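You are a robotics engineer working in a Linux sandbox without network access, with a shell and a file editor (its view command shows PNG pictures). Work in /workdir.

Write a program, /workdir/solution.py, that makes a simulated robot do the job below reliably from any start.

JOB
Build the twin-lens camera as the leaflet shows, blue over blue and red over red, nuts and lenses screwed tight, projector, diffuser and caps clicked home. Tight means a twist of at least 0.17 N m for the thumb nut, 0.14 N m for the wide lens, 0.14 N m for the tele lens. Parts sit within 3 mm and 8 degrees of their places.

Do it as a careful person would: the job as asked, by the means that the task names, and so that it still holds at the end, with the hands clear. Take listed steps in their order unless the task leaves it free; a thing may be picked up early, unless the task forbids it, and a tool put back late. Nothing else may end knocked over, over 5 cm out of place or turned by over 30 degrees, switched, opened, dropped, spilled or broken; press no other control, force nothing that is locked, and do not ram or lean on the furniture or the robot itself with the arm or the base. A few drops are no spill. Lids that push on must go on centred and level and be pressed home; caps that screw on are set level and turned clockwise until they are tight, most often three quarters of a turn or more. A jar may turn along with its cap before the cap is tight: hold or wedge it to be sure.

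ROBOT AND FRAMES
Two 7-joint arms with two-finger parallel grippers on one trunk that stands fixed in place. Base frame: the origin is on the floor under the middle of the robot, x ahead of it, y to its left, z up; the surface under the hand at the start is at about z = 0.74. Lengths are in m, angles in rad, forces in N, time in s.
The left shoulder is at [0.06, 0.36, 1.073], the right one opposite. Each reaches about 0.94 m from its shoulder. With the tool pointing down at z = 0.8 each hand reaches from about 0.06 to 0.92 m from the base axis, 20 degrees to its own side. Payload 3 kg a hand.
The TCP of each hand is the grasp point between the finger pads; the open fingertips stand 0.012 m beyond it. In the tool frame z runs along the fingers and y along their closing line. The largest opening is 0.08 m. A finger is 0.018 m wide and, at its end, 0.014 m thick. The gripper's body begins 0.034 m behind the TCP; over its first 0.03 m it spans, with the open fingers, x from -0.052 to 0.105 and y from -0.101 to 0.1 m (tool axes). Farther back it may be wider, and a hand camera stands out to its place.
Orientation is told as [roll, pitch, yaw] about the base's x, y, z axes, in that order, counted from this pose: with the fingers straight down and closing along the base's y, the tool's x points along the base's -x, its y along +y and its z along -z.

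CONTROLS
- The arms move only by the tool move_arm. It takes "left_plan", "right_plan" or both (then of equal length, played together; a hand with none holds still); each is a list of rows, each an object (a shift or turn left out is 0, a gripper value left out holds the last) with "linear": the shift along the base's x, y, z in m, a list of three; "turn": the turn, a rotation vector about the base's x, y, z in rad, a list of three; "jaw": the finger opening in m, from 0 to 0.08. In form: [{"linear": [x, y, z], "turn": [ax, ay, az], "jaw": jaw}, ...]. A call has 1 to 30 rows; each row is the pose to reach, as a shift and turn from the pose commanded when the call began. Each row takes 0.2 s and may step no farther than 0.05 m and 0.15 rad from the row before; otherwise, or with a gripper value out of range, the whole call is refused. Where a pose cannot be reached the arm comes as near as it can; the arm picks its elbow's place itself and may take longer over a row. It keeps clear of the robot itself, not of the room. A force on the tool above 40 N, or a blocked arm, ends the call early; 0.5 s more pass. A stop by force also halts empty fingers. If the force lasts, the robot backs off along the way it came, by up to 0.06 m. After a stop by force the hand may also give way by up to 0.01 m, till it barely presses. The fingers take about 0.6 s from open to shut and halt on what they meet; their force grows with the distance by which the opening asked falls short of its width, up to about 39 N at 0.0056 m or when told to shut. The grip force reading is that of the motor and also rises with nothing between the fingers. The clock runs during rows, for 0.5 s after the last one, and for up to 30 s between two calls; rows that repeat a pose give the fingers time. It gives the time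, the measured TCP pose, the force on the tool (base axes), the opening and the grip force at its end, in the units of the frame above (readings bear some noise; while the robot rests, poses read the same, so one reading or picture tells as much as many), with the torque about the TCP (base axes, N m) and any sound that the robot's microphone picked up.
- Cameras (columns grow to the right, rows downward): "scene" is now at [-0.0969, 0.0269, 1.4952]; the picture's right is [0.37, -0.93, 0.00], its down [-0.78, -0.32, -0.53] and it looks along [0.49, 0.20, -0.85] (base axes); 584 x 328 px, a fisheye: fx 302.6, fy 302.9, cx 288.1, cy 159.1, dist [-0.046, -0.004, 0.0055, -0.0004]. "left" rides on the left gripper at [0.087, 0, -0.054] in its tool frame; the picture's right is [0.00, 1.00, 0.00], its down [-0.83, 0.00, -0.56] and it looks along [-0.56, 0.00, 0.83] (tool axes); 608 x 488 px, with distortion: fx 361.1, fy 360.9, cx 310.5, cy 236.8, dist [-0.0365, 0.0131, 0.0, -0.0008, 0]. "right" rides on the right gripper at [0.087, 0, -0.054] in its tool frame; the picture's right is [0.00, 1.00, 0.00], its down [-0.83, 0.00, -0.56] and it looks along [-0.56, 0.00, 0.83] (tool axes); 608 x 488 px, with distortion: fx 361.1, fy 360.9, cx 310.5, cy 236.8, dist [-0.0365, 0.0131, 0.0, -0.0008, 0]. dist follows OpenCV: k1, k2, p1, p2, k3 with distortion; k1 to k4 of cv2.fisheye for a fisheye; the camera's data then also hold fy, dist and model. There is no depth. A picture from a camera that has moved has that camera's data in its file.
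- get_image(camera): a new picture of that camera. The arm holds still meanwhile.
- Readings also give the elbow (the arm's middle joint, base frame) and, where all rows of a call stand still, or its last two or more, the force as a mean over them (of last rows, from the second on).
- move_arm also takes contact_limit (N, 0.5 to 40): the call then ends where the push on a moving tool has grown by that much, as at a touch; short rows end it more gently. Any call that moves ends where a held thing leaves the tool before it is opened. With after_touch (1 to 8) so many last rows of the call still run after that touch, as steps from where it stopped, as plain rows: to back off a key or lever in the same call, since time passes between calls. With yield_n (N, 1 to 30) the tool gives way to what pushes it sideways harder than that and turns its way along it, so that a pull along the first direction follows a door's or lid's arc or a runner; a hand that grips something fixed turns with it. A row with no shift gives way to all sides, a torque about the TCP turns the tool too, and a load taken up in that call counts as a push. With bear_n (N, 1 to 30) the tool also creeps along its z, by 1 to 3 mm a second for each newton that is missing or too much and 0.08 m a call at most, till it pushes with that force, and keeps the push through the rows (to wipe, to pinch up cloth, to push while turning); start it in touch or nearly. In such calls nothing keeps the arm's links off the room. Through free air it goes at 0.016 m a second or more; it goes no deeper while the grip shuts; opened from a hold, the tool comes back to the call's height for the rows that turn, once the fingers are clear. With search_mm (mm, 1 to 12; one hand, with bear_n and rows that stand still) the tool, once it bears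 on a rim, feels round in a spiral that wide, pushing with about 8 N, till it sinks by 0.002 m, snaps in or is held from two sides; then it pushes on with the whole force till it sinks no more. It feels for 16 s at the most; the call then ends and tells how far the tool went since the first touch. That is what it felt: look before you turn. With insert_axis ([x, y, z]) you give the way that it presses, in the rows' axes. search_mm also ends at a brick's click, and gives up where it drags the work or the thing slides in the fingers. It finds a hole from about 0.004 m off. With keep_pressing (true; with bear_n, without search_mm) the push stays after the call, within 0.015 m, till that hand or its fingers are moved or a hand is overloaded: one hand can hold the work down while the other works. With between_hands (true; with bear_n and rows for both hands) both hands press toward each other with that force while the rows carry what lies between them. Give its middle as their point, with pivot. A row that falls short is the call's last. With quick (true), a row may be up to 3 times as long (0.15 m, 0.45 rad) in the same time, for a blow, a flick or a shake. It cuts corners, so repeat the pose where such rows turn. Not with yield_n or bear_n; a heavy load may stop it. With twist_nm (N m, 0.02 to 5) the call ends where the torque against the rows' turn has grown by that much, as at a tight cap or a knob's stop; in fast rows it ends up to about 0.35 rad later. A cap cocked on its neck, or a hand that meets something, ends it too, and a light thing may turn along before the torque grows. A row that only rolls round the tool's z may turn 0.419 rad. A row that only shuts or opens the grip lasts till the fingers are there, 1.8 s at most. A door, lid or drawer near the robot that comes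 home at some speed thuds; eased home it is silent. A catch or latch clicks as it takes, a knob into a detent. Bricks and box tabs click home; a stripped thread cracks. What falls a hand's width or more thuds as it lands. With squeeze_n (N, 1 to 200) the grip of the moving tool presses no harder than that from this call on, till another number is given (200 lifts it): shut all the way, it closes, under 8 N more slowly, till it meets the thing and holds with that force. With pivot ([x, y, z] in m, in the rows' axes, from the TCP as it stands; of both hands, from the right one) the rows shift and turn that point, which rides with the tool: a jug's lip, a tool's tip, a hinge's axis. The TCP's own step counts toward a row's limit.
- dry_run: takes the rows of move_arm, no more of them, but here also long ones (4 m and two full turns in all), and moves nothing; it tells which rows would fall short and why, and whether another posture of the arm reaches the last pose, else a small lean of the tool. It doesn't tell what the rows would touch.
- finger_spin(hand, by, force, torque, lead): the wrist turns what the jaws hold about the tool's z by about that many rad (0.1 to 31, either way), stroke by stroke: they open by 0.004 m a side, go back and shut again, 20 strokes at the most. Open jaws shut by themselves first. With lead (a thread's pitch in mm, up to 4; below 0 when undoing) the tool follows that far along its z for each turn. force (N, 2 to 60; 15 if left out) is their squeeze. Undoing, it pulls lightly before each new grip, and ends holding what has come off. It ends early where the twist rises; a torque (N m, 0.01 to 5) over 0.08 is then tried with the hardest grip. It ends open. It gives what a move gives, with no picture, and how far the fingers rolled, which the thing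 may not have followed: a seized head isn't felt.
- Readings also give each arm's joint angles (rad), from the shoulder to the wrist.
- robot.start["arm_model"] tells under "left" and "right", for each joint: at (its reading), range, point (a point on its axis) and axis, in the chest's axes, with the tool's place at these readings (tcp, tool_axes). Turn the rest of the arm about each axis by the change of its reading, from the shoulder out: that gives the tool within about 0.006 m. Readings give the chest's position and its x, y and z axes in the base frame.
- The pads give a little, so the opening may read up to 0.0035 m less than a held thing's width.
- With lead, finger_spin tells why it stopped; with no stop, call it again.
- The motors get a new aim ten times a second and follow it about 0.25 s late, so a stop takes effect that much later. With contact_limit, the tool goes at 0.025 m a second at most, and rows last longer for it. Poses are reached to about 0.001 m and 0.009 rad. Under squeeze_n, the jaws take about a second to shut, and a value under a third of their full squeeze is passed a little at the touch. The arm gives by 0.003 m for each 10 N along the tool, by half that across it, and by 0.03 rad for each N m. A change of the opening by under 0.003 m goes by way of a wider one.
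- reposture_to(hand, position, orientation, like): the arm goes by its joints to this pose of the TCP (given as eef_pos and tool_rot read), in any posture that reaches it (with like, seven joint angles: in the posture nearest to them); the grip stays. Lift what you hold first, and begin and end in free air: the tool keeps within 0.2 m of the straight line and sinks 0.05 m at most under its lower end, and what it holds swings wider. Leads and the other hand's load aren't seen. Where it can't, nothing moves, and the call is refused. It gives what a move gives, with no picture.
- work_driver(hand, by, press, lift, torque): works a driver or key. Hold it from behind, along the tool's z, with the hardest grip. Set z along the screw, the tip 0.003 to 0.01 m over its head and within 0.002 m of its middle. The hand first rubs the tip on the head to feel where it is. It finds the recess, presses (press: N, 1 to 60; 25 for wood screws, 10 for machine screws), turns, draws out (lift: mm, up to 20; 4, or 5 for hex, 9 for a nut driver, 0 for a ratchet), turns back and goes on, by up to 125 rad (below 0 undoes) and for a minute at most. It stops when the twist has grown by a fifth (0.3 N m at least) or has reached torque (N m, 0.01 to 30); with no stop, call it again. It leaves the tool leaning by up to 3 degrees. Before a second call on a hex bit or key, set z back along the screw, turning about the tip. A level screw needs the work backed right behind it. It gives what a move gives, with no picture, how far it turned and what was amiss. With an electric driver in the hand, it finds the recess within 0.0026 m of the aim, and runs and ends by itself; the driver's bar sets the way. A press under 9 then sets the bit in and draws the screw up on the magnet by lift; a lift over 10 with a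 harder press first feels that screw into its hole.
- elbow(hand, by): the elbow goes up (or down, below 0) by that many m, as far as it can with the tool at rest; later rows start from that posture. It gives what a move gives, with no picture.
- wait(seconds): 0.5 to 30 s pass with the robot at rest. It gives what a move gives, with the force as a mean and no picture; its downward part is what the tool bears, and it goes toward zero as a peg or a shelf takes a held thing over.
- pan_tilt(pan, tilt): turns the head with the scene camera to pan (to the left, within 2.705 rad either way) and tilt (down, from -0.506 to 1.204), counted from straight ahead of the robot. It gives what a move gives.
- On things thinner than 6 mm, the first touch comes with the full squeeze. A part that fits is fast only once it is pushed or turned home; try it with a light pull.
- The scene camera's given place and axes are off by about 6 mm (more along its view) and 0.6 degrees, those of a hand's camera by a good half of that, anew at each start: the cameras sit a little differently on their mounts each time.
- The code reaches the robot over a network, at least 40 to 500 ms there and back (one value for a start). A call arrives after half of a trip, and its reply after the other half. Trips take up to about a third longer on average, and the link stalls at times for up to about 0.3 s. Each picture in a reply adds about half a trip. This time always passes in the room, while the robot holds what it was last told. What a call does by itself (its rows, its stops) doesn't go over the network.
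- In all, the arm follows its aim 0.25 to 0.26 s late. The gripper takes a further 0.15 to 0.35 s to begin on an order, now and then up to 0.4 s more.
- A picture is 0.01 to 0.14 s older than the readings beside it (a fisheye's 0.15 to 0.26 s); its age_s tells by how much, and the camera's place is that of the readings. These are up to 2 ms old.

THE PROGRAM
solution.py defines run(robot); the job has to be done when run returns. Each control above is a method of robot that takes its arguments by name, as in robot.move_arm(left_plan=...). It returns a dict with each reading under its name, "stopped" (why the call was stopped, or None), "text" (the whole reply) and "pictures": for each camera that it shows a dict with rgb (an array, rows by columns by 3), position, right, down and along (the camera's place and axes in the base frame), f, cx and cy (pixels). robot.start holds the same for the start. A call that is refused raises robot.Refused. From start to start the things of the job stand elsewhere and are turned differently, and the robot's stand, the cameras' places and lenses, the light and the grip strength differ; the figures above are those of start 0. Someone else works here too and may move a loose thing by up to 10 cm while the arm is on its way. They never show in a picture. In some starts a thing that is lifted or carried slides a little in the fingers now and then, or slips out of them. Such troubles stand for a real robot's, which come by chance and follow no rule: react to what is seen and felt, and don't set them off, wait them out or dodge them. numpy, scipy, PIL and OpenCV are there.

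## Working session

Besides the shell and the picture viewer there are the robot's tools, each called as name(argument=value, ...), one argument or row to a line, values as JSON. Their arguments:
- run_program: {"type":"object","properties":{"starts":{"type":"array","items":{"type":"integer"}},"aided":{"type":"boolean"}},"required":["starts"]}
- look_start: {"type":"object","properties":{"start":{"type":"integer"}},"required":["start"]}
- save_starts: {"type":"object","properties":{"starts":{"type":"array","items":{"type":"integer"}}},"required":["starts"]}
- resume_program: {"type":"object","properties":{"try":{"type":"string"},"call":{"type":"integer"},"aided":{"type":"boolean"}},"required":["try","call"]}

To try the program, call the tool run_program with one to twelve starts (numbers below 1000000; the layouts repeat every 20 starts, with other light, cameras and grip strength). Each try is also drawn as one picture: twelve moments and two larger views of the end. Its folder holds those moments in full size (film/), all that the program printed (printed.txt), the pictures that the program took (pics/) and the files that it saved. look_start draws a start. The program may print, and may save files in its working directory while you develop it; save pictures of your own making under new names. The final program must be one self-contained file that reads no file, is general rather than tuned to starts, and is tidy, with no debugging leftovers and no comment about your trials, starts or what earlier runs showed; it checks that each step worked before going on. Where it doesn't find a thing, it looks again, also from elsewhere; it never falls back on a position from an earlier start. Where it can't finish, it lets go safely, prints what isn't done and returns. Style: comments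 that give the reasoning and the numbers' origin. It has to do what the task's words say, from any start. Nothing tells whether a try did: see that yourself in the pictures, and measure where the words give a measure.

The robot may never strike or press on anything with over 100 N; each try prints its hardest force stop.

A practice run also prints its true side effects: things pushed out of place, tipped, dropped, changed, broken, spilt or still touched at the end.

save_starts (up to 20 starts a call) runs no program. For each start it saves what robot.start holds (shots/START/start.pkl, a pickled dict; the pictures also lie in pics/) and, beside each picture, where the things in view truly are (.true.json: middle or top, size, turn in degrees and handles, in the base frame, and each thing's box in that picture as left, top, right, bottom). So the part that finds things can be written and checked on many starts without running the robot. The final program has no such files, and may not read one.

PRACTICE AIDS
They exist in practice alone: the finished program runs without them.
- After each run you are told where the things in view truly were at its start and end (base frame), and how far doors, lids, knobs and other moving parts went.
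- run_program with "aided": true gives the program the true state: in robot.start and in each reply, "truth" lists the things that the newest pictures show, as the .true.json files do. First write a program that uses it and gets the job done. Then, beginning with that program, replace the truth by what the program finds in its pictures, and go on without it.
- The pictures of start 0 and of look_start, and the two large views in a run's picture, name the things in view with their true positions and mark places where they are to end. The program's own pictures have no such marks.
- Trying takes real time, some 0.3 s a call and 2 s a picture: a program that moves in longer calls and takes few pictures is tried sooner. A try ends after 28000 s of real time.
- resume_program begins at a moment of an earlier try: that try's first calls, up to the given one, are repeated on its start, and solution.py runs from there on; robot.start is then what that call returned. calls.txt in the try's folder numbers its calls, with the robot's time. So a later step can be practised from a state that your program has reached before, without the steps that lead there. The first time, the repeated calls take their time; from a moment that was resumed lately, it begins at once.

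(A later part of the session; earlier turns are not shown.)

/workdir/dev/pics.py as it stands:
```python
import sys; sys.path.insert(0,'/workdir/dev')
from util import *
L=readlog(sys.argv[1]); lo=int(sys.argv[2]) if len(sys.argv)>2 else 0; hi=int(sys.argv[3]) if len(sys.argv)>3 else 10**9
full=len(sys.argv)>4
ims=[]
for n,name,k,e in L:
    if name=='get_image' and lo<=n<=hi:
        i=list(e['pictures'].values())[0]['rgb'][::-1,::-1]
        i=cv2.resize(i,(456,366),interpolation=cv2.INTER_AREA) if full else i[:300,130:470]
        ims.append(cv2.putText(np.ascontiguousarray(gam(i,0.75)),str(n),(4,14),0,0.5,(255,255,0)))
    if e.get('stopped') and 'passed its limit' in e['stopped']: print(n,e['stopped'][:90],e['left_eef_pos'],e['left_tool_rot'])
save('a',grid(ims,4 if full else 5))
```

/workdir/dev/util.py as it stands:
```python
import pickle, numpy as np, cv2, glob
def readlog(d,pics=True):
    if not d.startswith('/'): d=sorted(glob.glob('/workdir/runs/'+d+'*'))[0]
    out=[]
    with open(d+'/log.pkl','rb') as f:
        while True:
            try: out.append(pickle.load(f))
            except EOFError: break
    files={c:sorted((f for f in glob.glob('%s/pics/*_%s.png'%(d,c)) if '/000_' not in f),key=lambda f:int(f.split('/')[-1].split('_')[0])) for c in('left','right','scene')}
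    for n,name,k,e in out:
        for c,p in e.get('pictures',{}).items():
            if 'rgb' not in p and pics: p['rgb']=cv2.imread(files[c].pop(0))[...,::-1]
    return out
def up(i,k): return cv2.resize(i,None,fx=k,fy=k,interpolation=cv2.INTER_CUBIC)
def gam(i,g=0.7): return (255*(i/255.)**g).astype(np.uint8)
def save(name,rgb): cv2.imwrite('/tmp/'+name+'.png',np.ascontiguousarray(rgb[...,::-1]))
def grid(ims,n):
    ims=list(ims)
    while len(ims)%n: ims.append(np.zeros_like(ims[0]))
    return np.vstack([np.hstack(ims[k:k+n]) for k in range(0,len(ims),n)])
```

run_program(
  starts=[160,161,162,163,165,167,168,169],
  aided=true,
)

```text
start 160: the program ran to its end; ended at 631 s after 361 calls; force stops 0; side effects: none; picture: runs/041_start160/film.png
truly, at the start (base frame, m): camera base middle [0.451, 0.345, 0.771], turned -79.0 degrees; sensor board middle [0.389, 0.515, 0.747], turned 156.0 degrees; filter cell middle [0.673, 0.369, 0.747], turned 92.0 degrees; light baffle middle [0.473, 0.534, 0.751], turned -146.0 degrees; spacer middle [0.642, -0.172, 0.755], turned 45.0 degrees; sensor board middle [0.674, 0.262, 0.747], turned -57.0 degrees; filter cell middle [0.471, 0.603, 0.747], turned -113.0 degrees; light baffle middle [0.55, 0.546, 0.751], turned 112.0 degrees; spacer middle [0.499, 0.101, 0.755], turned 10.0 degrees; front plate middle [0.655, 0.513, 0.759], turned -88.0 degrees; thumb nut middle [0.548, 0.029, 0.747], turned -106.0 degrees; thumb nut middle [0.583, -0.062, 0.747], turned -129.0 degrees; dot projector middle [0.691, -0.233, 0.753], turned 89.0 degrees; diffuser middle [0.612, 0.235, 0.749], turned 86.0 degrees; wide lens middle [0.701, -0.045, 0.76], turned 91.0 degrees; lens cap middle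 [0.49, -0.211, 0.746], turned -66.0 degrees
truly, at the end (base frame, m): camera base middle [0.45, 0.345, 0.771], turned -80.0 degrees; sensor board middle [0.44, 0.393, 0.769], turned 100.0 degrees; filter cell middle [0.459, 0.296, 0.781], turned -36.0 degrees; light baffle middle [0.473, 0.534, 0.751], turned -146.0 degrees; spacer middle [0.642, -0.172, 0.755], turned 45.0 degrees; sensor board middle [0.458, 0.296, 0.769], turned -81.0 degrees; filter cell middle [0.44, 0.393, 0.778], turned -97.0 degrees; light baffle middle [0.55, 0.546, 0.751], turned 112.0 degrees; spacer middle [0.499, 0.101, 0.755], turned 10.0 degrees; front plate middle [0.655, 0.513, 0.759], turned -88.0 degrees; thumb nut middle [0.548, 0.029, 0.747], turned -106.0 degrees; thumb nut middle [0.583, -0.062, 0.747], turned -129.0 degrees; dot projector middle [0.691, -0.233, 0.753], turned 89.0 degrees; diffuser middle [0.612, 0.235, 0.749], turned 86.0 degrees; wide lens middle [0.701, -0.045, 0.76], turned 91.0 degrees; lens cap middle [0.49, -0.211, 0.746], turned -66.0 degrees
-0.7  0. ]
[234 372s]   held [-0.2  0.  20.1] 0.0187 T[-0.  -0.7  0. ]
[237 380s] INJECTED at row 13 of 15
[237 380s]   STOP injected slip [458.  294.8 821.6   0.   -0.1 -82.8]
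filter: the filter left the fingers
[249 402s]   work [-0.1  0.2  0. ] 0.0001 0.79 0.89 T[ 0.   0.3 -0.1]yaw-0
[249 402s] seek filter [460. 298.] 0.74 [459.3 295.8 782.5] 93 T[-0.3  0.2 -1.5]tilt90
[249 402s]   shift left filter 93 [   0.   -28.6 -125.6] 19.400000000000002 [48.7 30.2  1. ]
[253 416s]   pick filter [-0.3  0.3  0. ] 0.47 T[-0.  -0.2 -1.5]tilt90
[256 418s]   pick filter [0.1 0.  0. ] 0.4 T[-0.2 -0.2 -1.5]tilt90
filter: the filter is not well between the fingers
[277 454s]   unwind left -0.42 -> -0.044 [-0.2  0.1  0.2  1.   0.   3. ]
[279 455s]   work [ 0.1 -0.1  0. ] -0.0007 0.74 0.87 T[-0.1  0.3 -0.1]yaw-0
[279 455s] seek filter [460. 298.] 0.72 [458.9 296.8 782. ] 90 T[ 0.1 -0.8 -1. ]tilt90
[279 455s]   shift left filter 90 [ 0.  34.4 53.8] 19.400000000000002 [-27.5  54.8   1. ]
[284 475s]   pick filter [ 0.1 -0.1  0. ] 0.94 T[ 0.  -0.7 -1. ]tilt90
[287 478s]   pick filter [ 0.  -0.1  0. ] 0.73 T[ 0.  -0.6 -1. ]tilt90
filter: the filter is not well between the fingers
[307 513s]   work [-0.2  0.2  0. ] -0.0005 0.65 0.87 T[ 0.1  0.1 -0.1]yaw-0
[307 513s] seek filter [460. 294.] 0.74 [458.4 296.2 781.9] 89 T[-0.4 -0.2 -0.9]tilt90
[307 513s]   shift left filter 89 [   0.   -28.6 -127.6] 19.400000000000002 [48.7 23.5  1. ]
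[311 527s]   pick filter [0.2 0.2 0. ] 0.89 T[-0.6 -0.4 -0.9]tilt90
[314 530s]   pick filter [0.1 0.2 0. ] 0.73 T[-0.8 -0.6 -0.9]tilt90
filter: the filter is not well between the fingers
[333 564s]   unwind left -0.46 -> -0.068 [ 0.  -0.5  0.4  0.   0.   2. ]
[335 565s]   work [-0.2 -0.2  0. ] -0.0003 0.72 0.89 T[ 0.3  0.3 -0.1]yaw-0
[335 565s] seek filter [460. 294.] 0.73 [458.2 295.8 781.6] 90 T[-0.2  0.2 -0.6]tilt90
[335 565s]   shift left filter 90 [ 0.  34.4 54.2] 19.400000000000002 [-29.2  52.1   1. ]
[340 585s]   pick filter [0.1 0.1 0. ] 0.81 T[-0.3  0.1 -0.6]tilt90
[343 588s]   pick filter [-0.  -0.1  0. ] 0.79 T[-0.3  0.2 -0.6]tilt90
filter: the filter is not well between the fingers
Stopped: the filter is not well between the fingers. Not done: filter, baffle, baffle, projector, spacer, spacer, plate, nut, nut, diffuser, wide, tele, blue cap, red cap.
[360 620s]   work [-0.   0.2  0. ] -0.0007 0.7 0.87 T[ 0.3  0.1 -0.1]yaw0
[360 620s] seek filter [460. 294.] 0.69 [459.2 295.3 786.3] 80 T[-0.2  0.7 -5.3]tilt90
[361 631s] real time 538 cpu 98

start 161: the program ran to its end; ended at 514 s after 292 calls; force stops 0; side effects: none; picture: runs/041_start161/film.png
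truly, at the start (base frame, m): camera base middle [0.57, 0.047, 0.771], turned -92.0 degrees; sensor board middle [0.484, 0.361, 0.747], turned 110.0 degrees; filter cell middle [0.541, 0.241, 0.747], turned 115.0 degrees; light baffle middle [0.406, 0.118, 0.751], turned -29.0 degrees; spacer middle [0.701, 0.043, 0.755], turned -13.0 degrees; sensor board middle [0.443, 0.44, 0.747], turned -153.0 degrees; filter cell middle [0.651, 0.083, 0.747], turned -154.0 degrees; light baffle middle [0.487, 0.108, 0.751], turned -102.0 degrees; spacer middle [0.692, -0.133, 0.755], turned -95.0 degrees; front plate middle [0.696, 0.358, 0.759], turned -77.0 degrees; thumb nut middle [0.374, -0.148, 0.747], turned -164.0 degrees; thumb nut middle [0.627, -0.103, 0.747], turned -30.0 degrees; dot projector middle [0.445, 0.049, 0.753], turned 57.0 degrees; diffuser middle [0.464, -0.101, 0.749], turned -105.0 degrees; wide lens middle [0.601, -0.18, 0.76], turned 128.0 degrees; lens cap middle [0.685, -0.283, 0.746], turned -79.0 degrees
truly, at the end (base frame, m): camera base middle [0.57, 0.047, 0.771], turned -92.0 degrees; sensor board middle [0.571, 0.097, 0.769], turned 88.0 degrees; filter cell middle [0.541, 0.241, 0.747], turned 115.0 degrees; light baffle middle [0.406, 0.118, 0.751], turned -29.0 degrees; spacer middle [0.701, 0.043, 0.755], turned -13.0 degrees; sensor board middle [0.51, 0.134, 0.747], turned 115.0 degrees; filter cell middle [0.651, 0.083, 0.747], turned -154.0 degrees; light baffle middle [0.483, 0.106, 0.752], turned -100.0 degrees; spacer middle [0.692, -0.133, 0.755], turned -95.0 degrees; front plate middle [0.696, 0.358, 0.759], turned -77.0 degrees; thumb nut middle [0.374, -0.148, 0.747], turned -164.0 degrees; thumb nut middle [0.627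, -0.103, 0.747], turned -30.0 degrees; dot projector middle [0.445, 0.049, 0.753], turned 57.0 degrees; diffuser middle [0.464, -0.101, 0.749], turned -105.0 degrees; wide lens middle [0.601, -0.18, 0.76], turned 128.0 degrees; lens cap middle [0.685, -0.283, 0.746], turned -79.0 degrees
82]
[99 137s]   stock projector [445.1  48.4 740. ] 0 [0.93, 0.91, 0.89, 0.86]
[99 137s]   stock board [443.  439.6 740. ] 27 [0.94, 0.92, 0.87, 0.79]
[99 137s]   stock baffle [404.8 118.1 740. ] 0 [0.97, 0.95, 0.94]
[99 137s]   stock nut [ 374.  -148.9  740. ] 0 [0.98, 0.97]
[99 137s]   wrong 126 leaflet 1720
[99 137s] == board -50
[101 165s]   unwind right -0.43 -> -0.037 [0.2 0.1 0.  0.  1.  0. ]
[104 169s]   pick board [0. 0. 0.] 0.94 T[0.4 0.2 0. ]yaw0
[107 171s]   pick board [0. 0. 0.] 0.94 T[0.4 0.1 0. ]yaw0
[119 181s]   pick board [ 0.  -0.3  0. ] 0.96 T[0.3 0.4 0. ]yaw1
[119 181s]   held [-0.9 -0.3 17.6] 0.0257 T[0.3 0.4 0. ]yaw1
[125 191s]   grip [-0.   0.   0.1] [-0.   0.3 -0.8] 0.71 0.94 T[-0.3 -0.4 -0.6]yaw-0 T[-0.3 -0.3 -0.5]yaw-1
[125 191s]   work [-0.2 -0.   0. ] -0.0042 0.73 0.99 T[ 0.2 -0.3 -0.1]yaw-0
[125 191s]   host [ 0. -0.  0.] 0.0 0.74
[126 192s]   aim T[-0.4 -0.1 -0.2]yaw-0 T[ 0.2 -0.3 -0.1]yaw-0
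[127 194s]   touch 0.2  T[-0.2  0.1 -0.2]yaw-0
[131 197s]   work [0.1 0.1 0. ] 0.0016 0.84 0.92 T[ 0.  -0.4 -0.1]yaw-0
[131 197s]   confirm board [-0.5 -0.4  0. ] 0.0034 0.85 0.9 T[0. 0. 0.]yaw-0 T[-0.5 -0.4  0. ]yaw-0
[131 197s] == board 50
[135 204s]   pick board [0.4 0.1 0. ] 0.95 T[-0.3  0.3  0. ]yaw0
[138 206s]   pick board [0.1 0.1 0. ] 0.92 T[-0.4  0.2  0. ]yaw0
[149 215s]   pick board [-0.   0.9  0. ] 0.93 T[-0.4 -0.7  0. ]yaw0
[149 215s]   held [-0.7 -0.2 17.3] 0.0254 T[-0.4 -0.7  0. ]yaw0
[152 224s] INJECTED at row 19 of 24
[152 224s]   STOP injected slip [545.8  74.5 845.9  -0.1  -0.1 -56.1]
board: the board left the fingers
[164 244s]   work [-0.1 -0.1  0. ] 0.0022 0.9 0.93 T[ 0.1 -0.3 -0.1]yaw-0
[164 244s] seek board [512. 134.] 0.46 [509.5 134.3 746.9] 0 T[ 0.5 -0.3  0.1]yaw-0
[174 285s]   work [0.2 0.1 0. ] -0.0003 0.89 0.89 T[-0.  -0.4 -0.1]yaw-0
[174 285s] seek board [508. 138.] 0.46 [510.9 135.1 748.1] 7 T[-0.9 -1.1 -1.1]yaw-4
[230 385s]   unwind left 0.39 -> 0.012 [-0.1 -0.4 -0.2  0.   0.   2. ]
[232 386s]   work [-0.1  0.   0. ] 0.0 0.9 0.92 T[ 0.  -0.4 -0.1]yaw-0
[232 386s] seek board [508. 138.] 0.44 [509.8 134.3 746.4] 0 T[ 0.2 -0.3  0.6]yaw-1
[289 483s]   work [-0.1 -0.2  0. ] 0.0004 0.91 0.9 T[ 0.1 -0.2 -0.1]yaw-0
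[289 483s] seek board [508. 138.] 0.46 [509.7 134.2 746.8] 0 T[ 0.3 -0.2  0.2]yaw-1
board: no board was found
Stopped: no board was found. Not done: board, filter, filter, baffle, baffle, projector, spacer, spacer, plate, nut, nut, diffuser, wide, tele, blue cap, red cap.
[292 514s] real time 534 cpu 152

start 162: the program ran to its end; ended at 2096 s after 1436 calls; force stops 0; side effects: none; picture: runs/041_start162/film.png
truly, at the start (base frame, m): camera base middle [0.484, 0.245, 0.771], turned -105.0 degrees; sensor board middle [0.443, 0.429, 0.747], turned 73.0 degrees; filter cell middle [0.599, 0.229, 0.747], turned 171.0 degrees; light baffle middle [0.336, 0.528, 0.751], turned 57.0 degrees; sensor board middle [0.412, 0.071, 0.747], turned 9.0 degrees; light baffle middle [0.506, 0.63, 0.751], turned -47.0 degrees; spacer middle [0.654, 0.106, 0.755], turned 145.0 degrees; front plate middle [0.614, 0.527, 0.759], turned -71.0 degrees; thumb nut middle [0.655, 0.215, 0.747], turned -151.0 degrees; thumb nut middle [0.498, 0.053, 0.747], turned 60.0 degrees; dot projector middle [0.385, -0.051, 0.753], turned -178.0 degrees; diffuser middle [0.664, -0.052, 0.749], turned 13.0 degrees; wide lens middle [0.498, -0.111, 0.76], turned 101.0 degrees; lens cap middle [0.322, -0.098, 0.746], turned 119.0 degrees; tele lens middle [0.349, 0.065, 0.77], turned -7.0 degrees; lens cap middle [0.672, -0.137, 0.746], turned 92.0 degrees
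truly, at the end (base frame, m): camera base middle [0.476, 0.24, 0.771], turned -108.0 degrees; sensor board middle [0.492, 0.288, 0.769], turned 72.0 degrees; light baffle middle [0.492, 0.288, 0.775], turned 158.0 degrees; spacer middle [0.446, 0.147, 0.773], turned -80.0 degrees; sensor board middle [0.462, 0.193, 0.769], turned 72.0 degrees; light baffle middle [0.462, 0.193, 0.775], turned -120.0 degrees; front plate middle [0.476, 0.24, 0.793], turned -108.0 degrees; thumb nut middle [0.506, 0.334, 0.801], turned -82.0 degrees; thumb nut middle [0.446, 0.147, 0.801], turned -163.0 degrees; diffuser middle [0.476, 0.24, 0.798], turned -172.0 degrees; wide lens middle [0.492, 0.288, 0.814], turned -84.0 degrees; lens cap middle [0.492, 0.288, 0.831], turned -162.0 degrees; tele lens middle [0.461, 0.192, 0.824], turned 154.0 degrees; lens cap middle [0.461, 0.192, 0.851], turned 108.0 degrees; plate rest middle [0.614, 0.527, 0.747], turned -71.0 degrees; leaflet middle [0.82, 0.223, 0.873], turned -91.0 degrees
 1996s]   touch 7.7  T[ 0.3 -0.1 -0. ]
[1366 2002s]   STOP stopped in row 2 (left hand): it sank and bears again, or is held from two sides; the commanded pose is now the measured one [491.4 287.2 839.6   0.2  -0.3 -26. ]
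[1366 2002s]   search 1.2  T[ 0.2 -0.   0.4]
[1368 2005s]   press 14 -0.2 heard: snap T[ 0.2  0.5 -0.2]
[1372 2009s]   work [-0.1 -0.7  0. ] 0.0011 0.66 0.9 T[-0.1  0.  -0.1]yaw-0
[1372 2009s]   confirm blue cap [-0.7  0.2  0. ] 0.0 0.99 1.0 T[0.5 0.4 0.6] T[-0.2  0.6  0.6]
[1372 2009s] == red cap 50
[1372 2009s]   shift right red cap 0 [ 0.   0.  67.5] 36.6 [0. 0. 1.]
[1374 2016s]   unwind left -0.35 -> -0.351 [ 0.  -0.1 -0.2  2.   1.   3. ]
[1375 2017s]   unwind left -0.35 -> -0.351 [0. 0. 0. 0. 0. 0.]
[1378 2022s]   pick red cap [-0.4 -0.2  0. ] 0.97 T[0.  0.5 0.1]
[1381 2024s]   pick red cap [ 0.1 -0.3  0. ] 0.98 T[-0.   0.8  0.1]
[1390 2032s]   pick red cap [-1.   0.6  0. ] 0.93 T[0.9 0.2 0.1]
[1390 2032s]   held [-0.   0.3 13.7] 0.0363 T[0.9 0.2 0.1]
[1391 2033s]   set down right red cap [ 620.  -106.   753.8] [ 0.   0.  69.4] 0.0 True
[1399 2048s]   pick red cap [0.2 0.8 0. ] 0.99 T[-0.4 -0.3  0.1]
[1402 2050s]   pick red cap [0.1 0.  0. ] 0.99 T[-0.5 -0.3  0.1]
[1414 2060s]   pick red cap [ 0.7 -0.4  0. ] 0.99 T[-0.2  0.1  0.1]
[1414 2060s]   held [-1.   0.1 15.6] 0.0361 T[-0.2  0.1  0.1]
[1419 2070s]   grip [ 0.4  0.  -0.3] [ 0.  -0.2 -0. ] 1.0 0.99 T[-0.1  0.1  0.4] T[-0.  -0.3  0.1]
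[1419 2070s]   work [-0.3  0.3  0. ] 0.0014 0.81 0.99 T[ 0.1 -0.3 -0.1]yaw-0
[1419 2070s]   host [ 0.  -0.7  0. ] 0.0 0.93
[1423 2076s]   grip [ 0.4 -0.  -0.3] [-0.  -0.3  0. ] 1.0 0.98 T[-0.3  0.4  0.9] T[-0.1  0.   0.6]
[1423 2076s]   work [ 0.3 -0.1  0. ] -0.0003 0.88 0.98 T[-0.1 -0.2 -0.1]yaw-0
[1423 2076s]   host [-0.  -0.2  0. ] 0.0 0.98
[1427 2081s]   aim T[-0.1 -0.3 -0.3] T[-0.1 -0.2 -0.1]yaw-0
[1428 2082s]   touch 7.5  T[0.  0.1 0.2]tilt1
[1429 2086s]   STOP stopped in row 2 (left hand): it sank and bears again, or is held from two sides; the commanded pose is now the measured one [460.7 193.  859.9  -0.2  -0.3 -73.5]
[1429 2086s]   search -0.2 heard: snap T[0.  0.1 0.8]tilt2
[1433 2089s]   work [-0.2 -0.   0. ] -0.0007 0.86 0.98 T[ 0.1 -0.2 -0.1]yaw-0
[1433 2089s]   confirm red cap [-0.3  1.   0. ] 0.0 0.94 0.99 T[ 0.3 -0.8  0.6] T[-0.   0.2  0.6]
[1435 2094s]   unwind left -0.38 -> -0.384 [-0.1 -0.5  0.1  2.   0.  -0. ]
[1436 2096s]   unwind left -0.38 -> -0.384 [0. 0. 0. 0. 0. 0.]
The camera is built.
[1436 2096s] real time 1774 cpu 216

start 163: the program ran to its end; ended at 3422 s after 1710 calls; force stops 0; side effects: none; picture: runs/041_start163/film.png
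truly, at the start (base frame, m): camera base middle [0.595, 0.089, 0.771], turned -86.0 degrees; sensor board middle [0.444, 0.315, 0.747], turned -51.0 degrees; filter cell middle [0.545, 0.325, 0.747], turned -168.0 degrees; light baffle middle [0.445, 0.127, 0.751], turned 73.0 degrees; spacer middle [0.497, 0.048, 0.755], turned -146.0 degrees; sensor board middle [0.495, -0.018, 0.747], turned -79.0 degrees; filter cell middle [0.504, 0.336, 0.747], turned -69.0 degrees; light baffle middle [0.551, 0.395, 0.751], turned -67.0 degrees; spacer middle [0.754, -0.149, 0.755], turned -162.0 degrees; front plate middle [0.656, 0.335, 0.759], turned -84.0 degrees; thumb nut middle [0.515, -0.335, 0.747], turned -165.0 degrees; thumb nut middle [0.642, -0.066, 0.747], turned 121.0 degrees; dot projector middle [0.581, -0.377, 0.753], turned -16.0 degrees; diffuser middle [0.653, -0.121, 0.749], turned 164.0 degrees; wide lens middle [0.802, -0.315, 0.76], turned 61.0 degrees; lens cap middle [0.523, -0.158, 0.746], turned 171.0 degrees
truly, at the end (base frame, m): camera base middle [0.591, 0.089, 0.771], turned -88.0 degrees; spacer middle [0.594, -0.009, 0.773], turned -156.0 degrees; front plate middle [0.592, 0.089, 0.793], turned -89.0 degrees; thumb nut middle [0.594, -0.009, 0.801], turned 27.0 degrees; diffuser middle [0.592, 0.089, 0.798], turned -171.0 degrees; wide lens middle [0.59, 0.139, 0.814], turned -70.0 degrees; lens cap middle [0.59, 0.139, 0.831], turned -138.0 degrees; tele lens middle [0.593, 0.039, 0.824], turned -29.0 degrees; lens cap middle [0.593, 0.039, 0.851], turned 50.0 degrees; plate rest middle [0.656, 0.335, 0.747], turned -84.0 degrees; leaflet middle [0.886, 0.141, 0.873], turned -85.0 degrees
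 0.5  0.1 -2.   2.   2. ]
[1589 3129s] seek red cap [ 472. -122.] 0.83 [ 469.9 -120.3  746.2] 180 T[ 0.1  0.3 -0.2]tilt180
[1589 3129s]   shift left red cap 180 [  0.  -11.5 -90. ] 36.6 [ 56.7 123.7   0. ]
[1593 3153s]   pick red cap [ 0.2 -0.1  0. ] 0.71 T[-0.   0.4 -0.2]tilt180
[1596 3157s]   pick red cap [-0.2 -0.2  0. ] 0.59 T[ 0.1  0.6 -0.2]tilt180
[1603 3166s]   held [-1.9  1.   3.1] 0.0367 T[-0.9  0.6 -0.2]tilt180
[1604 3167s]   set down left red cap [ 453.2 -131.9  768.5] [   0.    57.3 -164.5] 1.2 False
[1621 3206s] seek red cap [ 484. -130.] 0.82 [ 483.4 -130.1  747.4] 174 T[ 0.6  0.1 -1.4]tilt180
[1621 3206s]   shift left red cap 174 [  0.  -22.9  10.7] 36.6 [56.2 28.8  0. ]
[1626 3231s]   pick red cap [-0.5 -0.1  0. ] 0.4 T[ 1.   0.1 -1.4]tilt180
[1629 3234s]   pick red cap [-0.1 -0.1  0. ] 0.41 T[ 1.1  0.2 -1.4]tilt180
[1635 3243s]   held [-2.8 -0.3  4.3] 0.0366 T[ 1.1  0.2 -1.4]tilt180
[1636 3244s]   set down left red cap [ 456.4 -140.1  767.9] [   0.    56.7 -164.7] 0.23 False
[1639 3254s]   unwind left 0.6 -> 0.131 [-0.2  0.2 -0.5 -2.  -1.  -2. ]
[1655 3289s] seek red cap [ 460. -138.] 0.93 [ 461.3 -137.8  758.8] 90 T[ 0.7 -0.2  0.2]tilt90
[1655 3289s]   shift left red cap 90 [   0.   -22.9 -165.8] 36.6 [49.9 24.4  1. ]
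[1660 3314s]   pick red cap [-0.2 -0.2  0. ] 0.96 T[0.9 0.  0.2]tilt90
[1663 3317s]   pick red cap [ 0.  -0.1  0. ] 0.76 T[0.9 0.2 0.2]tilt90
[1665 3322s]   held [-8.4 -0.1  8.3] 0.0366 T[0.9 0.2 0.2]tilt89
[1666 3323s]   set down left red cap [ 449.3 -134.7  761. ] [   0.    50.4 -165.3] 0.24 True
[1683 3360s] seek red cap [ 452. -134.] 0.98 [ 451.  -133.3  745.7] 0 T[0.  0.3 0.3]
[1687 3382s]   pick red cap [0.3 0.1 0. ] 0.99 T[-0.2  0.2  0.1]
[1690 3384s]   pick red cap [ 0.1 -0.   0. ] 0.99 T[-0.3  0.2  0.1]
[1695 3391s]   pick red cap [ 0.1 -0.8  0. ] 0.99 T[ 0.6 -0.   0.1]
[1695 3391s]   held [-0.9 -0.1 14.8] 0.0363 T[ 0.6 -0.   0.1]
[1700 3401s]   grip [ 0.3  0.  -0.3] [ 0.  -0.6  0. ] 1.0 0.99 T[0.4 0.3 0.7] T[ 0.3 -0.1  0.3]
[1700 3401s]   work [ 0.4 -0.   0. ] 0.0002 0.8 0.94 T[-0.6  0.6 -0.1]yaw1
[1700 3401s]   host [-0.7 -0.8  0. ] 0.0 0.94
[1702 3405s]   aim T[0.5 0.4 0.4] T[-0.6  0.6 -0.1]yaw1
[1703 3407s]   touch 0.6  T[0.2 0.7 1. ]
[1705 3411s]   press 14 -0.4 heard: snap T[0.2 0.3 0. ]
[1709 3416s]   work [-0.1  0.2  0. ] -0.0003 0.95 0.95 T[-0.5  0.5 -0.1]yaw1
[1709 3416s]   confirm red cap [0.2 0.9 0. ] 0.0 0.94 0.98 T[ 0.4 -0.4  0.6] T[0.6 0.5 0.6]
The camera is built.
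[1710 3422s] real time 2495 cpu 458

start 165: the program ran to its end; ended at 1629 s after 1054 calls; force stops 0; side effects: none; picture: runs/041_start165/film.png
truly, at the start (base frame, m): camera base middle [0.533, 0.24, 0.771], turned -172.0 degrees; sensor board middle [0.628, 0.372, 0.747], turned -64.0 degrees; filter cell middle [0.453, 0.48, 0.747], turned 35.0 degrees; light baffle middle [0.447, 0.381, 0.751], turned -33.0 degrees; spacer middle [0.573, 0.043, 0.755], turned -165.0 degrees; sensor board middle [0.592, 0.12, 0.747], turned -105.0 degrees; light baffle middle [0.54, 0.565, 0.751], turned -65.0 degrees; spacer middle [0.618, -0.173, 0.755], turned 72.0 degrees; front plate middle [0.64, 0.535, 0.759], turned -73.0 degrees; thumb nut middle [0.43, 0.053, 0.747], turned 6.0 degrees; thumb nut middle [0.484, -0.117, 0.747], turned -37.0 degrees; dot projector middle [0.631, 0.042, 0.753], turned -142.0 degrees; diffuser middle [0.452, -0.166, 0.749], turned -22.0 degrees; wide lens middle [0.553, 0.37, 0.76], turned -84.0 degrees; lens cap middle [0.689, 0.034, 0.746], turned 6.0 degrees; tele lens middle [0.747, 0.206, 0.77], turned -122.0 degrees
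truly, at the end (base frame, m): camera base middle [0.524, 0.243, 0.771], turned -175.0 degrees; sensor board middle [0.474, 0.239, 0.769], turned 4.0 degrees; light baffle middle [0.573, 0.246, 0.775], turned -63.0 degrees; spacer middle [0.621, 0.252, 0.773], turned -109.0 degrees; sensor board middle [0.573, 0.247, 0.769], turned 5.0 degrees; light baffle middle [0.474, 0.238, 0.775], turned 158.0 degrees; front plate middle [0.524, 0.243, 0.793], turned -176.0 degrees; thumb nut middle [0.622, 0.251, 0.801], turned 35.0 degrees; thumb nut middle [0.426, 0.235, 0.801], turned -57.0 degrees; dot projector middle [0.524, 0.243, 0.773], turned -127.0 degrees; diffuser middle [0.524, 0.243, 0.798], turned 25.0 degrees; wide lens middle [0.574, 0.247, 0.814], turned 49.0 degrees; lens cap middle [0.574, 0.247, 0.831], turned 12.0 degrees; tele lens middle [0.474, 0.24, 0.824], turned 17.0 degrees; lens cap middle [0.474, 0.24, 0.851], turned -168.0 degrees; plate rest middle [0.64, 0.536, 0.747], turned -73.0 degrees
-0.5]
[961 1476s]   stroke 5.1 True 0.0 [ -0.6  -0.9 105.3]
[967 1488s]   stroke 10.3 True -0.02 [ -1.3   0.8 105.9]
[973 1499s]   stroke 15.5 True 0.0 [ -0.9   0.2 105.8]
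[979 1510s]   stroke 20.7 True -0.02 [ -0.1  -0.7 103.9]
[984 1520s]   stroke 25.0 False -0.18 [  0.3   0.9 103.7]
[996 1534s]   tighten 0.003 0.217 [0.19, 0.2, 0.21, 0.25] 
[996 1534s]   stroke 25.2 False 0.25 [ -0.6  -0.2 103.1]
[1000 1538s]   work [-0.9  0.9  0. ] -0.0098 0.72 0.75 T[-0.3  0.  -0.1]yaw1
[1000 1538s]   confirm tele [0.1 0.9 0. ] 0.0 0.94 0.93 T[ 0.  -0.4 -0.1] T[ 0.1  0.6 -0.1]
[1000 1538s] == blue cap -50
[1004 1548s]   pick blue cap [0.4 0.4 0. ] 1.0 T[-0.4  0.4  0.1]
[1007 1550s]   pick blue cap [ 0.1 -0.3  0. ] 1.0 T[-0.5  0.7  0.1]
[1012 1556s]   pick blue cap [-0.1 -0.   0. ] 1.0 T[-0.3  0.7  0.1]
[1012 1556s]   held [-0.1  0.2 14.6] 0.045 T[-0.3  0.7  0.1]
[1017 1565s]   grip [ 0.1  0.  -0.2] [ 0.  -0.3 -0. ] 0.93 1.0 T[-0.2  0.2  0.6] T[-0.1  0.1  0.5]
[1017 1565s]   work [-0.3  0.1  0. ] 0.0015 0.63 0.86 T[-0.  -0.1 -0.1]yaw0
[1017 1565s]   host [ 0.3 -1.   0. ] 0.0 0.8
[1018 1568s]   aim T[-0.   0.1  0.4] T[-0.  -0.1 -0.1]yaw0
[1019 1570s]   touch 1.0  T[0.2 0.8 0.7]
[1021 1573s]   press 14 -0.2 heard: snap T[ 0.2  0.7 -0.1]
[1025 1577s]   work [ 0.3 -0.3  0. ] 0.0005 0.72 0.85 T[-0.4  0.2 -0.1]yaw0
[1025 1577s]   confirm blue cap [-0.3  0.5  0. ] 0.0 0.98 0.99 T[0.1 0.2 0.6] T[-0.2  0.8  0.6]
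[1025 1577s] == red cap 50
[1029 1587s]   pick red cap [0.6 0.7 0. ] 0.97 T[-0.3 -0.   0.1]
[1032 1589s]   pick red cap [-0.3 -0.2  0. ] 0.98 T[-0.1  0.2  0.1]
[1040 1598s]   pick red cap [0.7 0.5 0. ] 0.94 T[ 0.2 -0.3  0.1]
[1040 1598s]   held [-0.9  0.2 14.8] 0.0366 T[ 0.2 -0.3  0.1]
[1046 1610s]   grip [ 0.3 -0.  -0.2] [-0.  -0.4 -0. ] 0.98 0.99 T[0.3 0.1 0.1] T[ 0.3 -0.2 -0.1]
[1046 1610s]   work [-0.1  0.2  0. ] -0.0012 0.72 0.9 T[-0.3 -0.  -0.1]yaw1
[1046 1610s]   host [-0.2  0.6  0. ] 0.0 0.54
[1047 1613s]   aim T[-0.1  0.8 -0.1] T[-0.3 -0.  -0.1]yaw1
[1048 1614s]   touch 8.0  T[ 0.3 -0.1  0.7]tilt1
[1049 1620s]   STOP stopped in row 2 (left hand): it sank and bears again, or is held from two sides; the commanded pose is now the measured one [474.1 240.3 859.3  -0.1   0.2 -78.6]
[1049 1620s]   search -0.0 heard: snap T[-0.3  0.6  0.7]tilt2
[1053 1624s]   work [-0.2 -0.1  0. ] 0.0005 0.76 0.9 T[-0.1  0.  -0.1]yaw1
[1053 1624s]   confirm red cap [ 0.4 -1.4  0. ] 0.0 0.97 0.99 T[0.1 0.5 0.6] T[ 0.5 -0.9  0.6]
The camera is built.
[1054 1629s] real time 1469 cpu 160

start 167: the program ran to its end; ended at 3282 s after 1755 calls; force stops 0; side effects: none; picture: runs/041_start167/film.png
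truly, at the start (base frame, m): camera base middle [0.562, 0.229, 0.771], turned 1.0 degrees; sensor board middle [0.403, 0.056, 0.747], turned -107.0 degrees; filter cell middle [0.408, 0.616, 0.747], turned 142.0 degrees; light baffle middle [0.461, 0.353, 0.751], turned 10.0 degrees; sensor board middle [0.612, 0.111, 0.747], turned -55.0 degrees; filter cell middle [0.425, 0.431, 0.747], turned 160.0 degrees; light baffle middle [0.384, 0.36, 0.751], turned -130.0 degrees; spacer middle [0.536, 0.423, 0.755], turned -26.0 degrees; front plate middle [0.619, 0.467, 0.759], turned -85.0 degrees; thumb nut middle [0.512, 0.102, 0.747], turned -104.0 degrees; thumb nut middle [0.325, -0.162, 0.747], turned 128.0 degrees; dot projector middle [0.653, -0.196, 0.753], turned 65.0 degrees; diffuser middle [0.336, 0.002, 0.749], turned 178.0 degrees; wide lens middle [0.424, -0.076, 0.76], turned -161.0 degrees; lens cap middle [0.389, 0.18, 0.746], turned 138.0 degrees; tele lens middle [0.424, -0.217, 0.77], turned -46.0 degrees
truly, at the end (base frame, m): camera base middle [0.56, 0.228, 0.771], turned -2.0 degrees; sensor board middle [0.61, 0.227, 0.769], turned -2.0 degrees; light baffle middle [0.511, 0.229, 0.775], turned 65.0 degrees; spacer middle [0.658, 0.224, 0.773], turned -88.0 degrees; sensor board middle [0.511, 0.23, 0.769], turned -2.0 degrees; light baffle middle [0.61, 0.228, 0.775], turned -77.0 degrees; spacer middle [0.462, 0.232, 0.773], turned -15.0 degrees; front plate middle [0.561, 0.228, 0.793], turned -2.0 degrees; thumb nut middle [0.462, 0.232, 0.801], turned -131.0 degrees; thumb nut middle [0.658, 0.225, 0.801], turned 94.0 degrees; dot projector middle [0.56, 0.228, 0.773], turned 154.0 degrees; diffuser middle [0.561, 0.228, 0.798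], turned -180.0 degrees; wide lens middle [0.511, 0.23, 0.814], turned 15.0 degrees; lens cap middle [0.511, 0.23, 0.831], turned 97.0 degrees; tele lens middle [0.611, 0.226, 0.824], turned 170.0 degrees; lens cap middle [0.611, 0.226, 0.851], turned 61.0 degrees
0.4 True -0.01 [ -1.5   1.1 105.8]
[1666 3120s]   stroke 15.7 True -0.02 [ -0.5   0.5 105.2]
[1671 3132s]   stroke 21.0 True 0.0 [  0.3  -0.2 103.8]
[1677 3144s]   stroke 25.0 False 0.02 [  0.3  -0.5 103.2]
[1693 3167s]   tighten 0.013 0.217 [0.07, 0.1, 0.15, 0.13, 0.2, 0.19, 0.22, 0.25] 
[1693 3167s]   stroke 25.4 False 0.26 [  0.1   0.2 103.5]
[1697 3172s]   work [-0.1 -0.5  0. ] -0.0138 0.74 0.78 T[-0.1 -0.2 -0.1]yaw-0
[1697 3172s]   confirm tele [0.5 0.7 0. ] 0.0 0.87 0.94 T[ 0.1 -1.2 -0.1] T[ 0.6 -0.4 -0.1]
[1697 3172s] == blue cap -50
[1701 3182s]   pick blue cap [ 0.1 -0.1  0. ] 0.99 T[ 0.2 -0.2  0.1]
[1704 3185s]   pick blue cap [0. 0. 0.] 1.0 T[ 0.2 -0.2  0.1]
[1712 3196s]   pick blue cap [0.3 0.3 0. ] 1.0 T[-0.1  0.4  0.1]
[1712 3196s]   held [-0.4  0.1 14.9] 0.0452 T[-0.1  0.4  0.1]
[1717 3205s]   grip [ 0.4  0.  -0.3] [-0.   0.1  0. ] 0.98 1.0 T[ 0.2 -0.1  0.2] T[ 0.4 -0.4 -0.1]
[1717 3205s]   work [ 0.2 -0.2  0. ] 0.0012 0.6 0.85 T[-0.3 -0.1 -0.1]yaw-0
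[1717 3205s]   host [ 0.4 -0.9  0. ] 0.0 0.81
[1718 3210s]   aim T[0.1 0.4 0. ] T[-0.3 -0.1 -0.1]yaw-0
[1719 3212s]   touch 1.0  T[ 0.1 -0.1  0.6]
[1721 3216s]   press 14 -0.5 heard: snap T[-0.1  0.9  0.1]
[1725 3221s]   work [-0.   0.1  0. ] 0.0008 0.65 0.89 T[-0.3 -0.1 -0.1]yaw-0
[1725 3221s]   confirm blue cap [-0.5  0.5  0. ] 0.0 0.98 0.99 T[0.3 0.1 0.6] T[-0.1  0.6  0.6]
[1725 3221s] == red cap 50
[1729 3229s]   pick red cap [-0.3  0.1  0. ] 0.99 T[ 0.6 -0.2  0.1]
[1732 3232s]   pick red cap [-0.  -0.3  0. ] 0.99 T[0.6 0.1 0.1]
[1739 3242s]   pick red cap [-0.  -0.2  0. ] 0.99 T[-0.3  0.3  0.1]
[1739 3242s]   held [-0.4  0.  14.3] 0.0368 T[-0.3  0.3  0.1]
[1744 3253s]   grip [ 0.2  0.  -0.2] [-0.  -0.1  0. ] 1.0 0.99 T[-0.2 -0.1 -0.3] T[-0.1 -0.3 -0.4]
[1744 3253s]   work [ 0.  -0.1  0. ] -0.0005 0.67 0.87 T[-0.3 -0.  -0.1]yaw-0
[1744 3253s]   host [ 0.  -0.5  0. ] 0.0 0.35
[1746 3258s]   aim T[-0.2  0.7  0.2] T[-0.3 -0.  -0.1]yaw-0
[1747 3260s]   touch 8.1  T[-0.1  0.2 -0.5]
[1748 3268s]   STOP stopped in row 2 (left hand): it sank and bears again, or is held from two sides; the commanded pose is now the measured one [610.9 226.8 859.9   0.8  -0.3 -58.5]
[1748 3268s]   search 1.1  T[-0.2  0.5  0.5]tilt1
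[1750 3271s]   press 14 -2.0 heard: snap T[-0.3  0.4  1.6]
[1754 3276s]   work [-1.9 -0.7  0. ] -0.0038 0.68 0.84 T[-0.4 -0.4 -0.1]yaw0
[1754 3276s]   confirm red cap [-0.4 -0.8  0. ] 0.0 0.96 0.99 T[ 0.3 -0.4  0.6] T[-0.1 -1.2  0.6]
The camera is built.
[1755 3282s] real time 2921 cpu 468

start 168: the program ran to its end; ended at 1274 s after 625 calls; force stops 0; side effects: none; picture: runs/041_start168/film.png
truly, at the start (base frame, m): camera base middle [0.545, 0.045, 0.771], turned -97.0 degrees; sensor board middle [0.406, 0.291, 0.747], turned 108.0 degrees; filter cell middle [0.438, 0.144, 0.747], turned -54.0 degrees; light baffle middle [0.755, 0.434, 0.751], turned 60.0 degrees; spacer middle [0.442, -0.1, 0.755], turned -56.0 degrees; sensor board middle [0.496, 0.206, 0.747], turned 22.0 degrees; filter cell middle [0.524, 0.339, 0.747], turned 165.0 degrees; light baffle middle [0.652, 0.177, 0.751], turned -148.0 degrees; spacer middle [0.717, -0.328, 0.755], turned 2.0 degrees; front plate middle [0.621, 0.377, 0.759], turned -83.0 degrees; thumb nut middle [0.764, -0.277, 0.747], turned -167.0 degrees; thumb nut middle [0.69, 0.075, 0.747], turned 100.0 degrees; dot projector middle [0.631, -0.025, 0.753], turned 76.0 degrees; diffuser middle [0.413, -0.25, 0.749], turned -3.0 degrees; wide lens middle [0.668, -0.184, 0.76], turned 78.0 degrees; lens cap middle [0.524, -0.329, 0.746], turned 67.0 degrees
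truly, at the end (base frame, m): camera base middle [0.54, 0.046, 0.771], turned -99.0 degrees; sensor board middle [0.531, -0.004, 0.769], turned 81.0 degrees; filter cell middle [0.548, 0.095, 0.778], turned -58.0 degrees; light baffle middle [0.53, -0.005, 0.775], turned -54.0 degrees; spacer middle [0.544, 0.139, 0.766], turned 12.0 degrees; sensor board middle [0.548, 0.095, 0.769], turned 81.0 degrees; filter cell middle [0.531, -0.004, 0.778], turned 128.0 degrees; light baffle middle [0.548, 0.096, 0.775], turned 100.0 degrees; spacer middle [0.717, -0.328, 0.755], turned 2.0 degrees; front plate middle [0.621, 0.377, 0.759], turned -83.0 degrees; thumb nut middle [0.764, -0.277, 0.747], turned -167.0 degrees; thumb nut middle [0.69, 0.075, 0.747], turned 100.0 degrees; dot projector middle [0.54, 0.046, 0.773], turned 48.0 degrees; diffuser middle [0.413, -0.25, 0.749], turned -3.0 degrees; wide lens middle [0.668, -0.184, 0.76], turned 78.0 degrees; lens cap middle [0.524, -0.329, 0.746], turned 67.0 degrees
here is no room to take the spacer
[500 923s]   work [-0.1 -0.2  0. ] -0.0002 0.82 0.89 T[ 0.5  0.7 -0.1]yaw0
[500 923s] seek spacer [544. 130.] 0.92 [543.3 137.2 765.7] 90 T[-0.3 -0.2  0.3]tilt90
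[500 923s]   drag right spacer [-37.   15.3   0. ] [  0.  -11.5  15. ]
[516 969s]   unwind left 0.42 -> 0.086 [ 0.  -0.4  0.   0.   0.   4. ]
[518 970s]   work [-0.   0.1  0. ] 0.0002 0.83 0.92 T[ 0.5  0.6 -0.1]yaw0
[518 970s] seek spacer [544. 130.] 0.93 [543.3 137.  765.7] 90 T[-0.3 -0.   0.3]tilt90
[518 970s]   drag left spacer [-37.   15.3   0. ] [   0.    11.5 -135. ]
[528 1001s]   unwind left -0.42 -> 0.017 [ 0.4  0.3 -0.1  0.   0.  -4. ]
[533 1012s]   unwind left 0.35 -> 0.079 [ 0.  -0.8 -0.1  0.   0.   2. ]
[535 1014s]   work [-0.1  0.2  0. ] -0.0002 0.81 0.89 T[ 0.6  0.4 -0.1]yaw0
[535 1014s] seek spacer [544. 130.] 0.96 [543.  138.  765.5] 90 T[ 0.  -0.   0.5]tilt90
[535 1014s]   drag right spacer [-37.   15.3   0. ] [  0.  -11.5  15. ]
[552 1062s]   work [ 0.3 -0.1  0. ] 0.0001 0.81 0.92 T[ 0.3  0.6 -0.1]yaw0
[552 1062s] seek spacer [544. 130.] 0.95 [543.6 137.7 765.6] 90 T[0.4 0.3 0.4]tilt90
[552 1062s]   drag right spacer [-37.   15.3   0. ] [  0.  -11.5  15. ]
[568 1110s]   unwind left 0.45 -> 0.042 [ 0.4 -0.4 -0.1  1.   0.   4. ]
[570 1111s]   work [-0.3 -0.2  0. ] 0.0004 0.81 0.9 T[ 0.6  0.8 -0.1]yaw0
[570 1111s] seek spacer [544. 130.] 0.98 [543.6 137.9 765.6] 90 T[0.4 0.1 0.4]tilt90
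spacer: there is no room to take the spacer
[582 1144s]   work [0.1 0.1 0. ] 0.0002 0.81 0.92 T[ 0.5  0.6 -0.1]yaw0
[582 1144s] seek spacer [544. 130.] 0.96 [543.6 137.9 765.5] 90 T[0.4 0.1 0.5]tilt90
[582 1144s]   drag right spacer [-37.   15.3   0. ] [  0.   11.5 210. ]
[598 1195s]   unwind left 0.35 -> 0.037 [ 0.2 -0.2  0.2  1.   0.   3. ]
[600 1196s]   work [0.1 0.2 0. ] -0.0005 0.82 0.91 T[ 0.4  0.4 -0.1]yaw0
[600 1196s] seek spacer [544. 130.] 0.92 [544.2 138.9 765.4] 90 T[-0.2  0.1  0.6]tilt90
spacer: there is no room to take the spacer
[612 1230s]   work [ 0.1 -0.3  0. ] 0.0003 0.81 0.9 T[ 0.3  0.8 -0.1]yaw0
[612 1230s] seek spacer [544. 130.] 0.98 [544.2 138.7 765.7] 90 T[-0.2  0.3  0.3]tilt90
spacer: there is no room to take the spacer
Stopped: there is no room to take the spacer. Not done: spacer, spacer, plate, nut, nut, diffuser, wide, tele, blue cap, red cap.
[624 1263s]   work [-0.1  0.1  0. ] 0.0001 0.82 0.89 T[ 0.4  0.7 -0.1]yaw0
[624 1263s] seek spacer [544. 130.] 0.94 [544.1 138.7 765.5] 90 T[-0.1  0.3  0.5]tilt90
[625 1274s] real time 976 cpu 235

start 169: the program ran to its end; ended at 849 s after 470 calls; force stops 0; side effects: none; picture: runs/041_start169/film.png
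truly, at the start (base frame, m): camera base middle [0.492, -0.064, 0.771], turned -75.0 degrees; sensor board middle [0.391, 0.121, 0.747], turned -148.0 degrees; filter cell middle [0.736, 0.277, 0.747], turned 78.0 degrees; light baffle middle [0.4, 0.463, 0.751], turned 140.0 degrees; spacer middle [0.558, 0.196, 0.755], turned -59.0 degrees; sensor board middle [0.488, 0.34, 0.747], turned 173.0 degrees; filter cell middle [0.539, 0.241, 0.747], turned -82.0 degrees; light baffle middle [0.394, 0.253, 0.751], turned 25.0 degrees; spacer middle [0.524, -0.223, 0.755], turned -169.0 degrees; front plate middle [0.609, 0.361, 0.759], turned -83.0 degrees; thumb nut middle [0.462, -0.332, 0.747], turned 174.0 degrees; thumb nut middle [0.653, -0.192, 0.747], turned 2.0 degrees; dot projector middle [0.679, -0.027, 0.753], turned -96.0 degrees; diffuser middle [0.442, -0.247, 0.749], turned -58.0 degrees; wide lens middle [0.55, 0.114, 0.76], turned -13.0 degrees; lens cap middle [0.583, -0.254, 0.746], turned -87.0 degrees
truly, at the end (base frame, m): camera base middle [0.493, -0.064, 0.771], turned -75.0 degrees; sensor board middle [0.48, -0.016, 0.769], turned -75.0 degrees; filter cell middle [0.816, 0.261, 0.747], turned 66.0 degrees; light baffle middle [0.4, 0.463, 0.751], turned 140.0 degrees; spacer middle [0.558, 0.196, 0.755], turned -59.0 degrees; sensor board middle [0.506, -0.113, 0.769], turned -75.0 degrees; filter cell middle [0.48, -0.015, 0.778], turned -118.0 degrees; light baffle middle [0.394, 0.253, 0.751], turned 25.0 degrees; spacer middle [0.524, -0.223, 0.755], turned -169.0 degrees; front plate middle [0.609, 0.361, 0.759], turned -83.0 degrees; thumb nut middle [0.462, -0.332, 0.747], turned 174.0 degrees; thumb nut middle [0.653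, -0.192, 0.747], turned 2.0 degrees; dot projector middle [0.679, -0.027, 0.753], turned -96.0 degrees; diffuser middle [0.442, -0.247, 0.749], turned -58.0 degrees; wide lens middle [0.55, 0.114, 0.76], turned -13.0 degrees; lens cap middle [0.583, -0.254, 0.746], turned -87.0 degrees
0.69 0.88 T[-0.4 -0.1 -0.2]yaw-0 T[-1.   0.3  0.4]yaw-0
[283 552s]   work [0.1 0.2 0. ] 0.0014 0.66 0.91 T[-0.7 -0.2 -0.1]yaw0
[283 552s]   host [-0.1  0.   0. ] 0.002 0.69
[285 555s]   aim T[-0.5  0.3  0.3]yaw1 T[-0.6 -0.3 -0.1]yaw0
[286 558s]   touch 0.2  T[ 0.2 -0.1 -0.2]yaw-0
[290 561s]   work [ 0.  -0.1  0. ] -0.0004 0.75 0.94 T[ 0.4 -0.2 -0.1]yaw0
[290 561s]   confirm board [ 0.2 -0.3  0. ] 0.0072 0.65 0.96 T[ 0.5 -0.5  0. ]yaw-0 T[ 0.7 -0.8  0. ]yaw0
[290 561s] == filter -50
[294 568s]   pick filter [-0.7  1.1  0. ] 0.95 T[-0.2 -0.1  0. ]
[297 570s]   pick filter [ 0.2 -0.4  0. ] 0.97 T[-0.5  0.2  0. ]
[304 579s]   pick filter [0.  0.4 0. ] 0.97 T[-0.5 -0.2  0. ]
[304 579s]   held [ 0.2  0.1 20. ] 0.0186 T[-0.5 -0.2  0. ]
[307 587s] INJECTED at row 12 of 18
[307 587s]   STOP injected slip [489.4  20.2 849.9   0.    0.2 -81.6]
filter: the filter left the fingers
[319 610s]   work [0.  0.1 0. ] -0.0025 0.84 0.91 T[ 0.4 -0.3 -0.1]yaw0
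[319 610s] seek filter [496.  66.] 0.82 [494.2  73.2 747.5] 2 T[-0.2  0.8 -0.5]
[323 625s]   pick filter [-0.1  0.6  0. ] 0.95 T[-0.1  0.4  0. ]
[326 628s]   pick filter [0.1 0.2 0. ] 0.97 T[-0.1  0.2  0. ]
[334 638s]   pick filter [-0.1 -0.6  0. ] 0.96 T[-0.1  0.8  0. ]
[334 638s]   held [-0.8 -0.2 20.1] 0.0184 T[-0.1  0.8  0. ]
[340 646s]   grip [ 0.6 -0.  -0.4] [ 0.  -0.2 -0. ] 0.71 0.94 T[-0.1 -0.2 -0.2] T[-0.4 -0.8 -0.6]
[340 646s]   work [-0.   0.3  0. ] -0.0041 0.47 0.86 T[ 0.4 -0.5 -0.1]yaw1
[340 646s]   host [-0.7 -0.2  0. ] 0.0011 0.69
[344 652s]   aim T[0.6 0.8 0.2] T[ 0.4 -0.5 -0.1]yaw1
[345 654s]   touch 0.4  T[-0.4  0.2 -0.1]
[349 658s]   work [ 0.3 -0.1  0. ] 0.0007 0.57 0.85 T[ 0.  -0.4 -0.1]yaw1
[349 658s]   confirm filter [-0.1  0.2  0. ] 0.0 0.61 0.91 T[0.3 0.7 0.3] T[0.2 0.9 0.3]
[349 658s] == filter 50
[349 658s]   shift left filter 0 [  0.   -8.6 -45. ] 19.400000000000002 [-8.6  0.   1. ]
[353 667s]   pick filter [0. 0. 0.] 0.0 T[ 79.5 -15.1   0. ]
[358 677s]   unwind left -0.57 -> -0.086 [0.2 0.4 0.4 0.  0.  4. ]
[364 690s]   unwind left 0.51 -> 0.115 [-0.2  0.5 -0.1 -1.  -4.  -5. ]
[370 703s]   unwind right 0.48 -> 0.044 [ 0.2  0.1 -0.2 -2.   0.  -0. ]
[440 808s]   unwind left 0.53 -> 0.105 [ 0.5  0.6 -0.1  0.  -2.  -2. ]
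[459 834s]   unwind left -0.42 -> 0.08 [-0.2  0.4 -0.2  2.   0.  -0. ]
filter: no filter was found
Stopped: no filter was found. Not done: filter, baffle, baffle, projector, spacer, spacer, plate, nut, nut, diffuser, wide, tele, blue cap, red cap.
[470 849s] real time 748 cpu 208
```

```bash
cd /workdir/dev; grep -c INJECTED ../runs/041_*/printed.txt | tr '\n' ' '; (./py mkresume.py 041_start169 353 /tmp/res169.py | tail -1 & ./py mkresume.py 041_start161 152 /tmp/res161.py | tail -1; wait); ./py pics.py 041_start169 353 372 full
```

```text
../runs/041_start160/printed.txt:2 ../runs/041_start161/printed.txt:1 ../runs/041_start162/printed.txt:5 ../runs/041_start163/printed.txt:4 ../runs/041_start165/printed.txt:5 ../runs/041_start167/printed.txt:5 ../runs/041_start168/printed.txt:3 ../runs/041_start169/printed.txt:2 steps done 1 [None, None]
steps done 3 [None, None]
```

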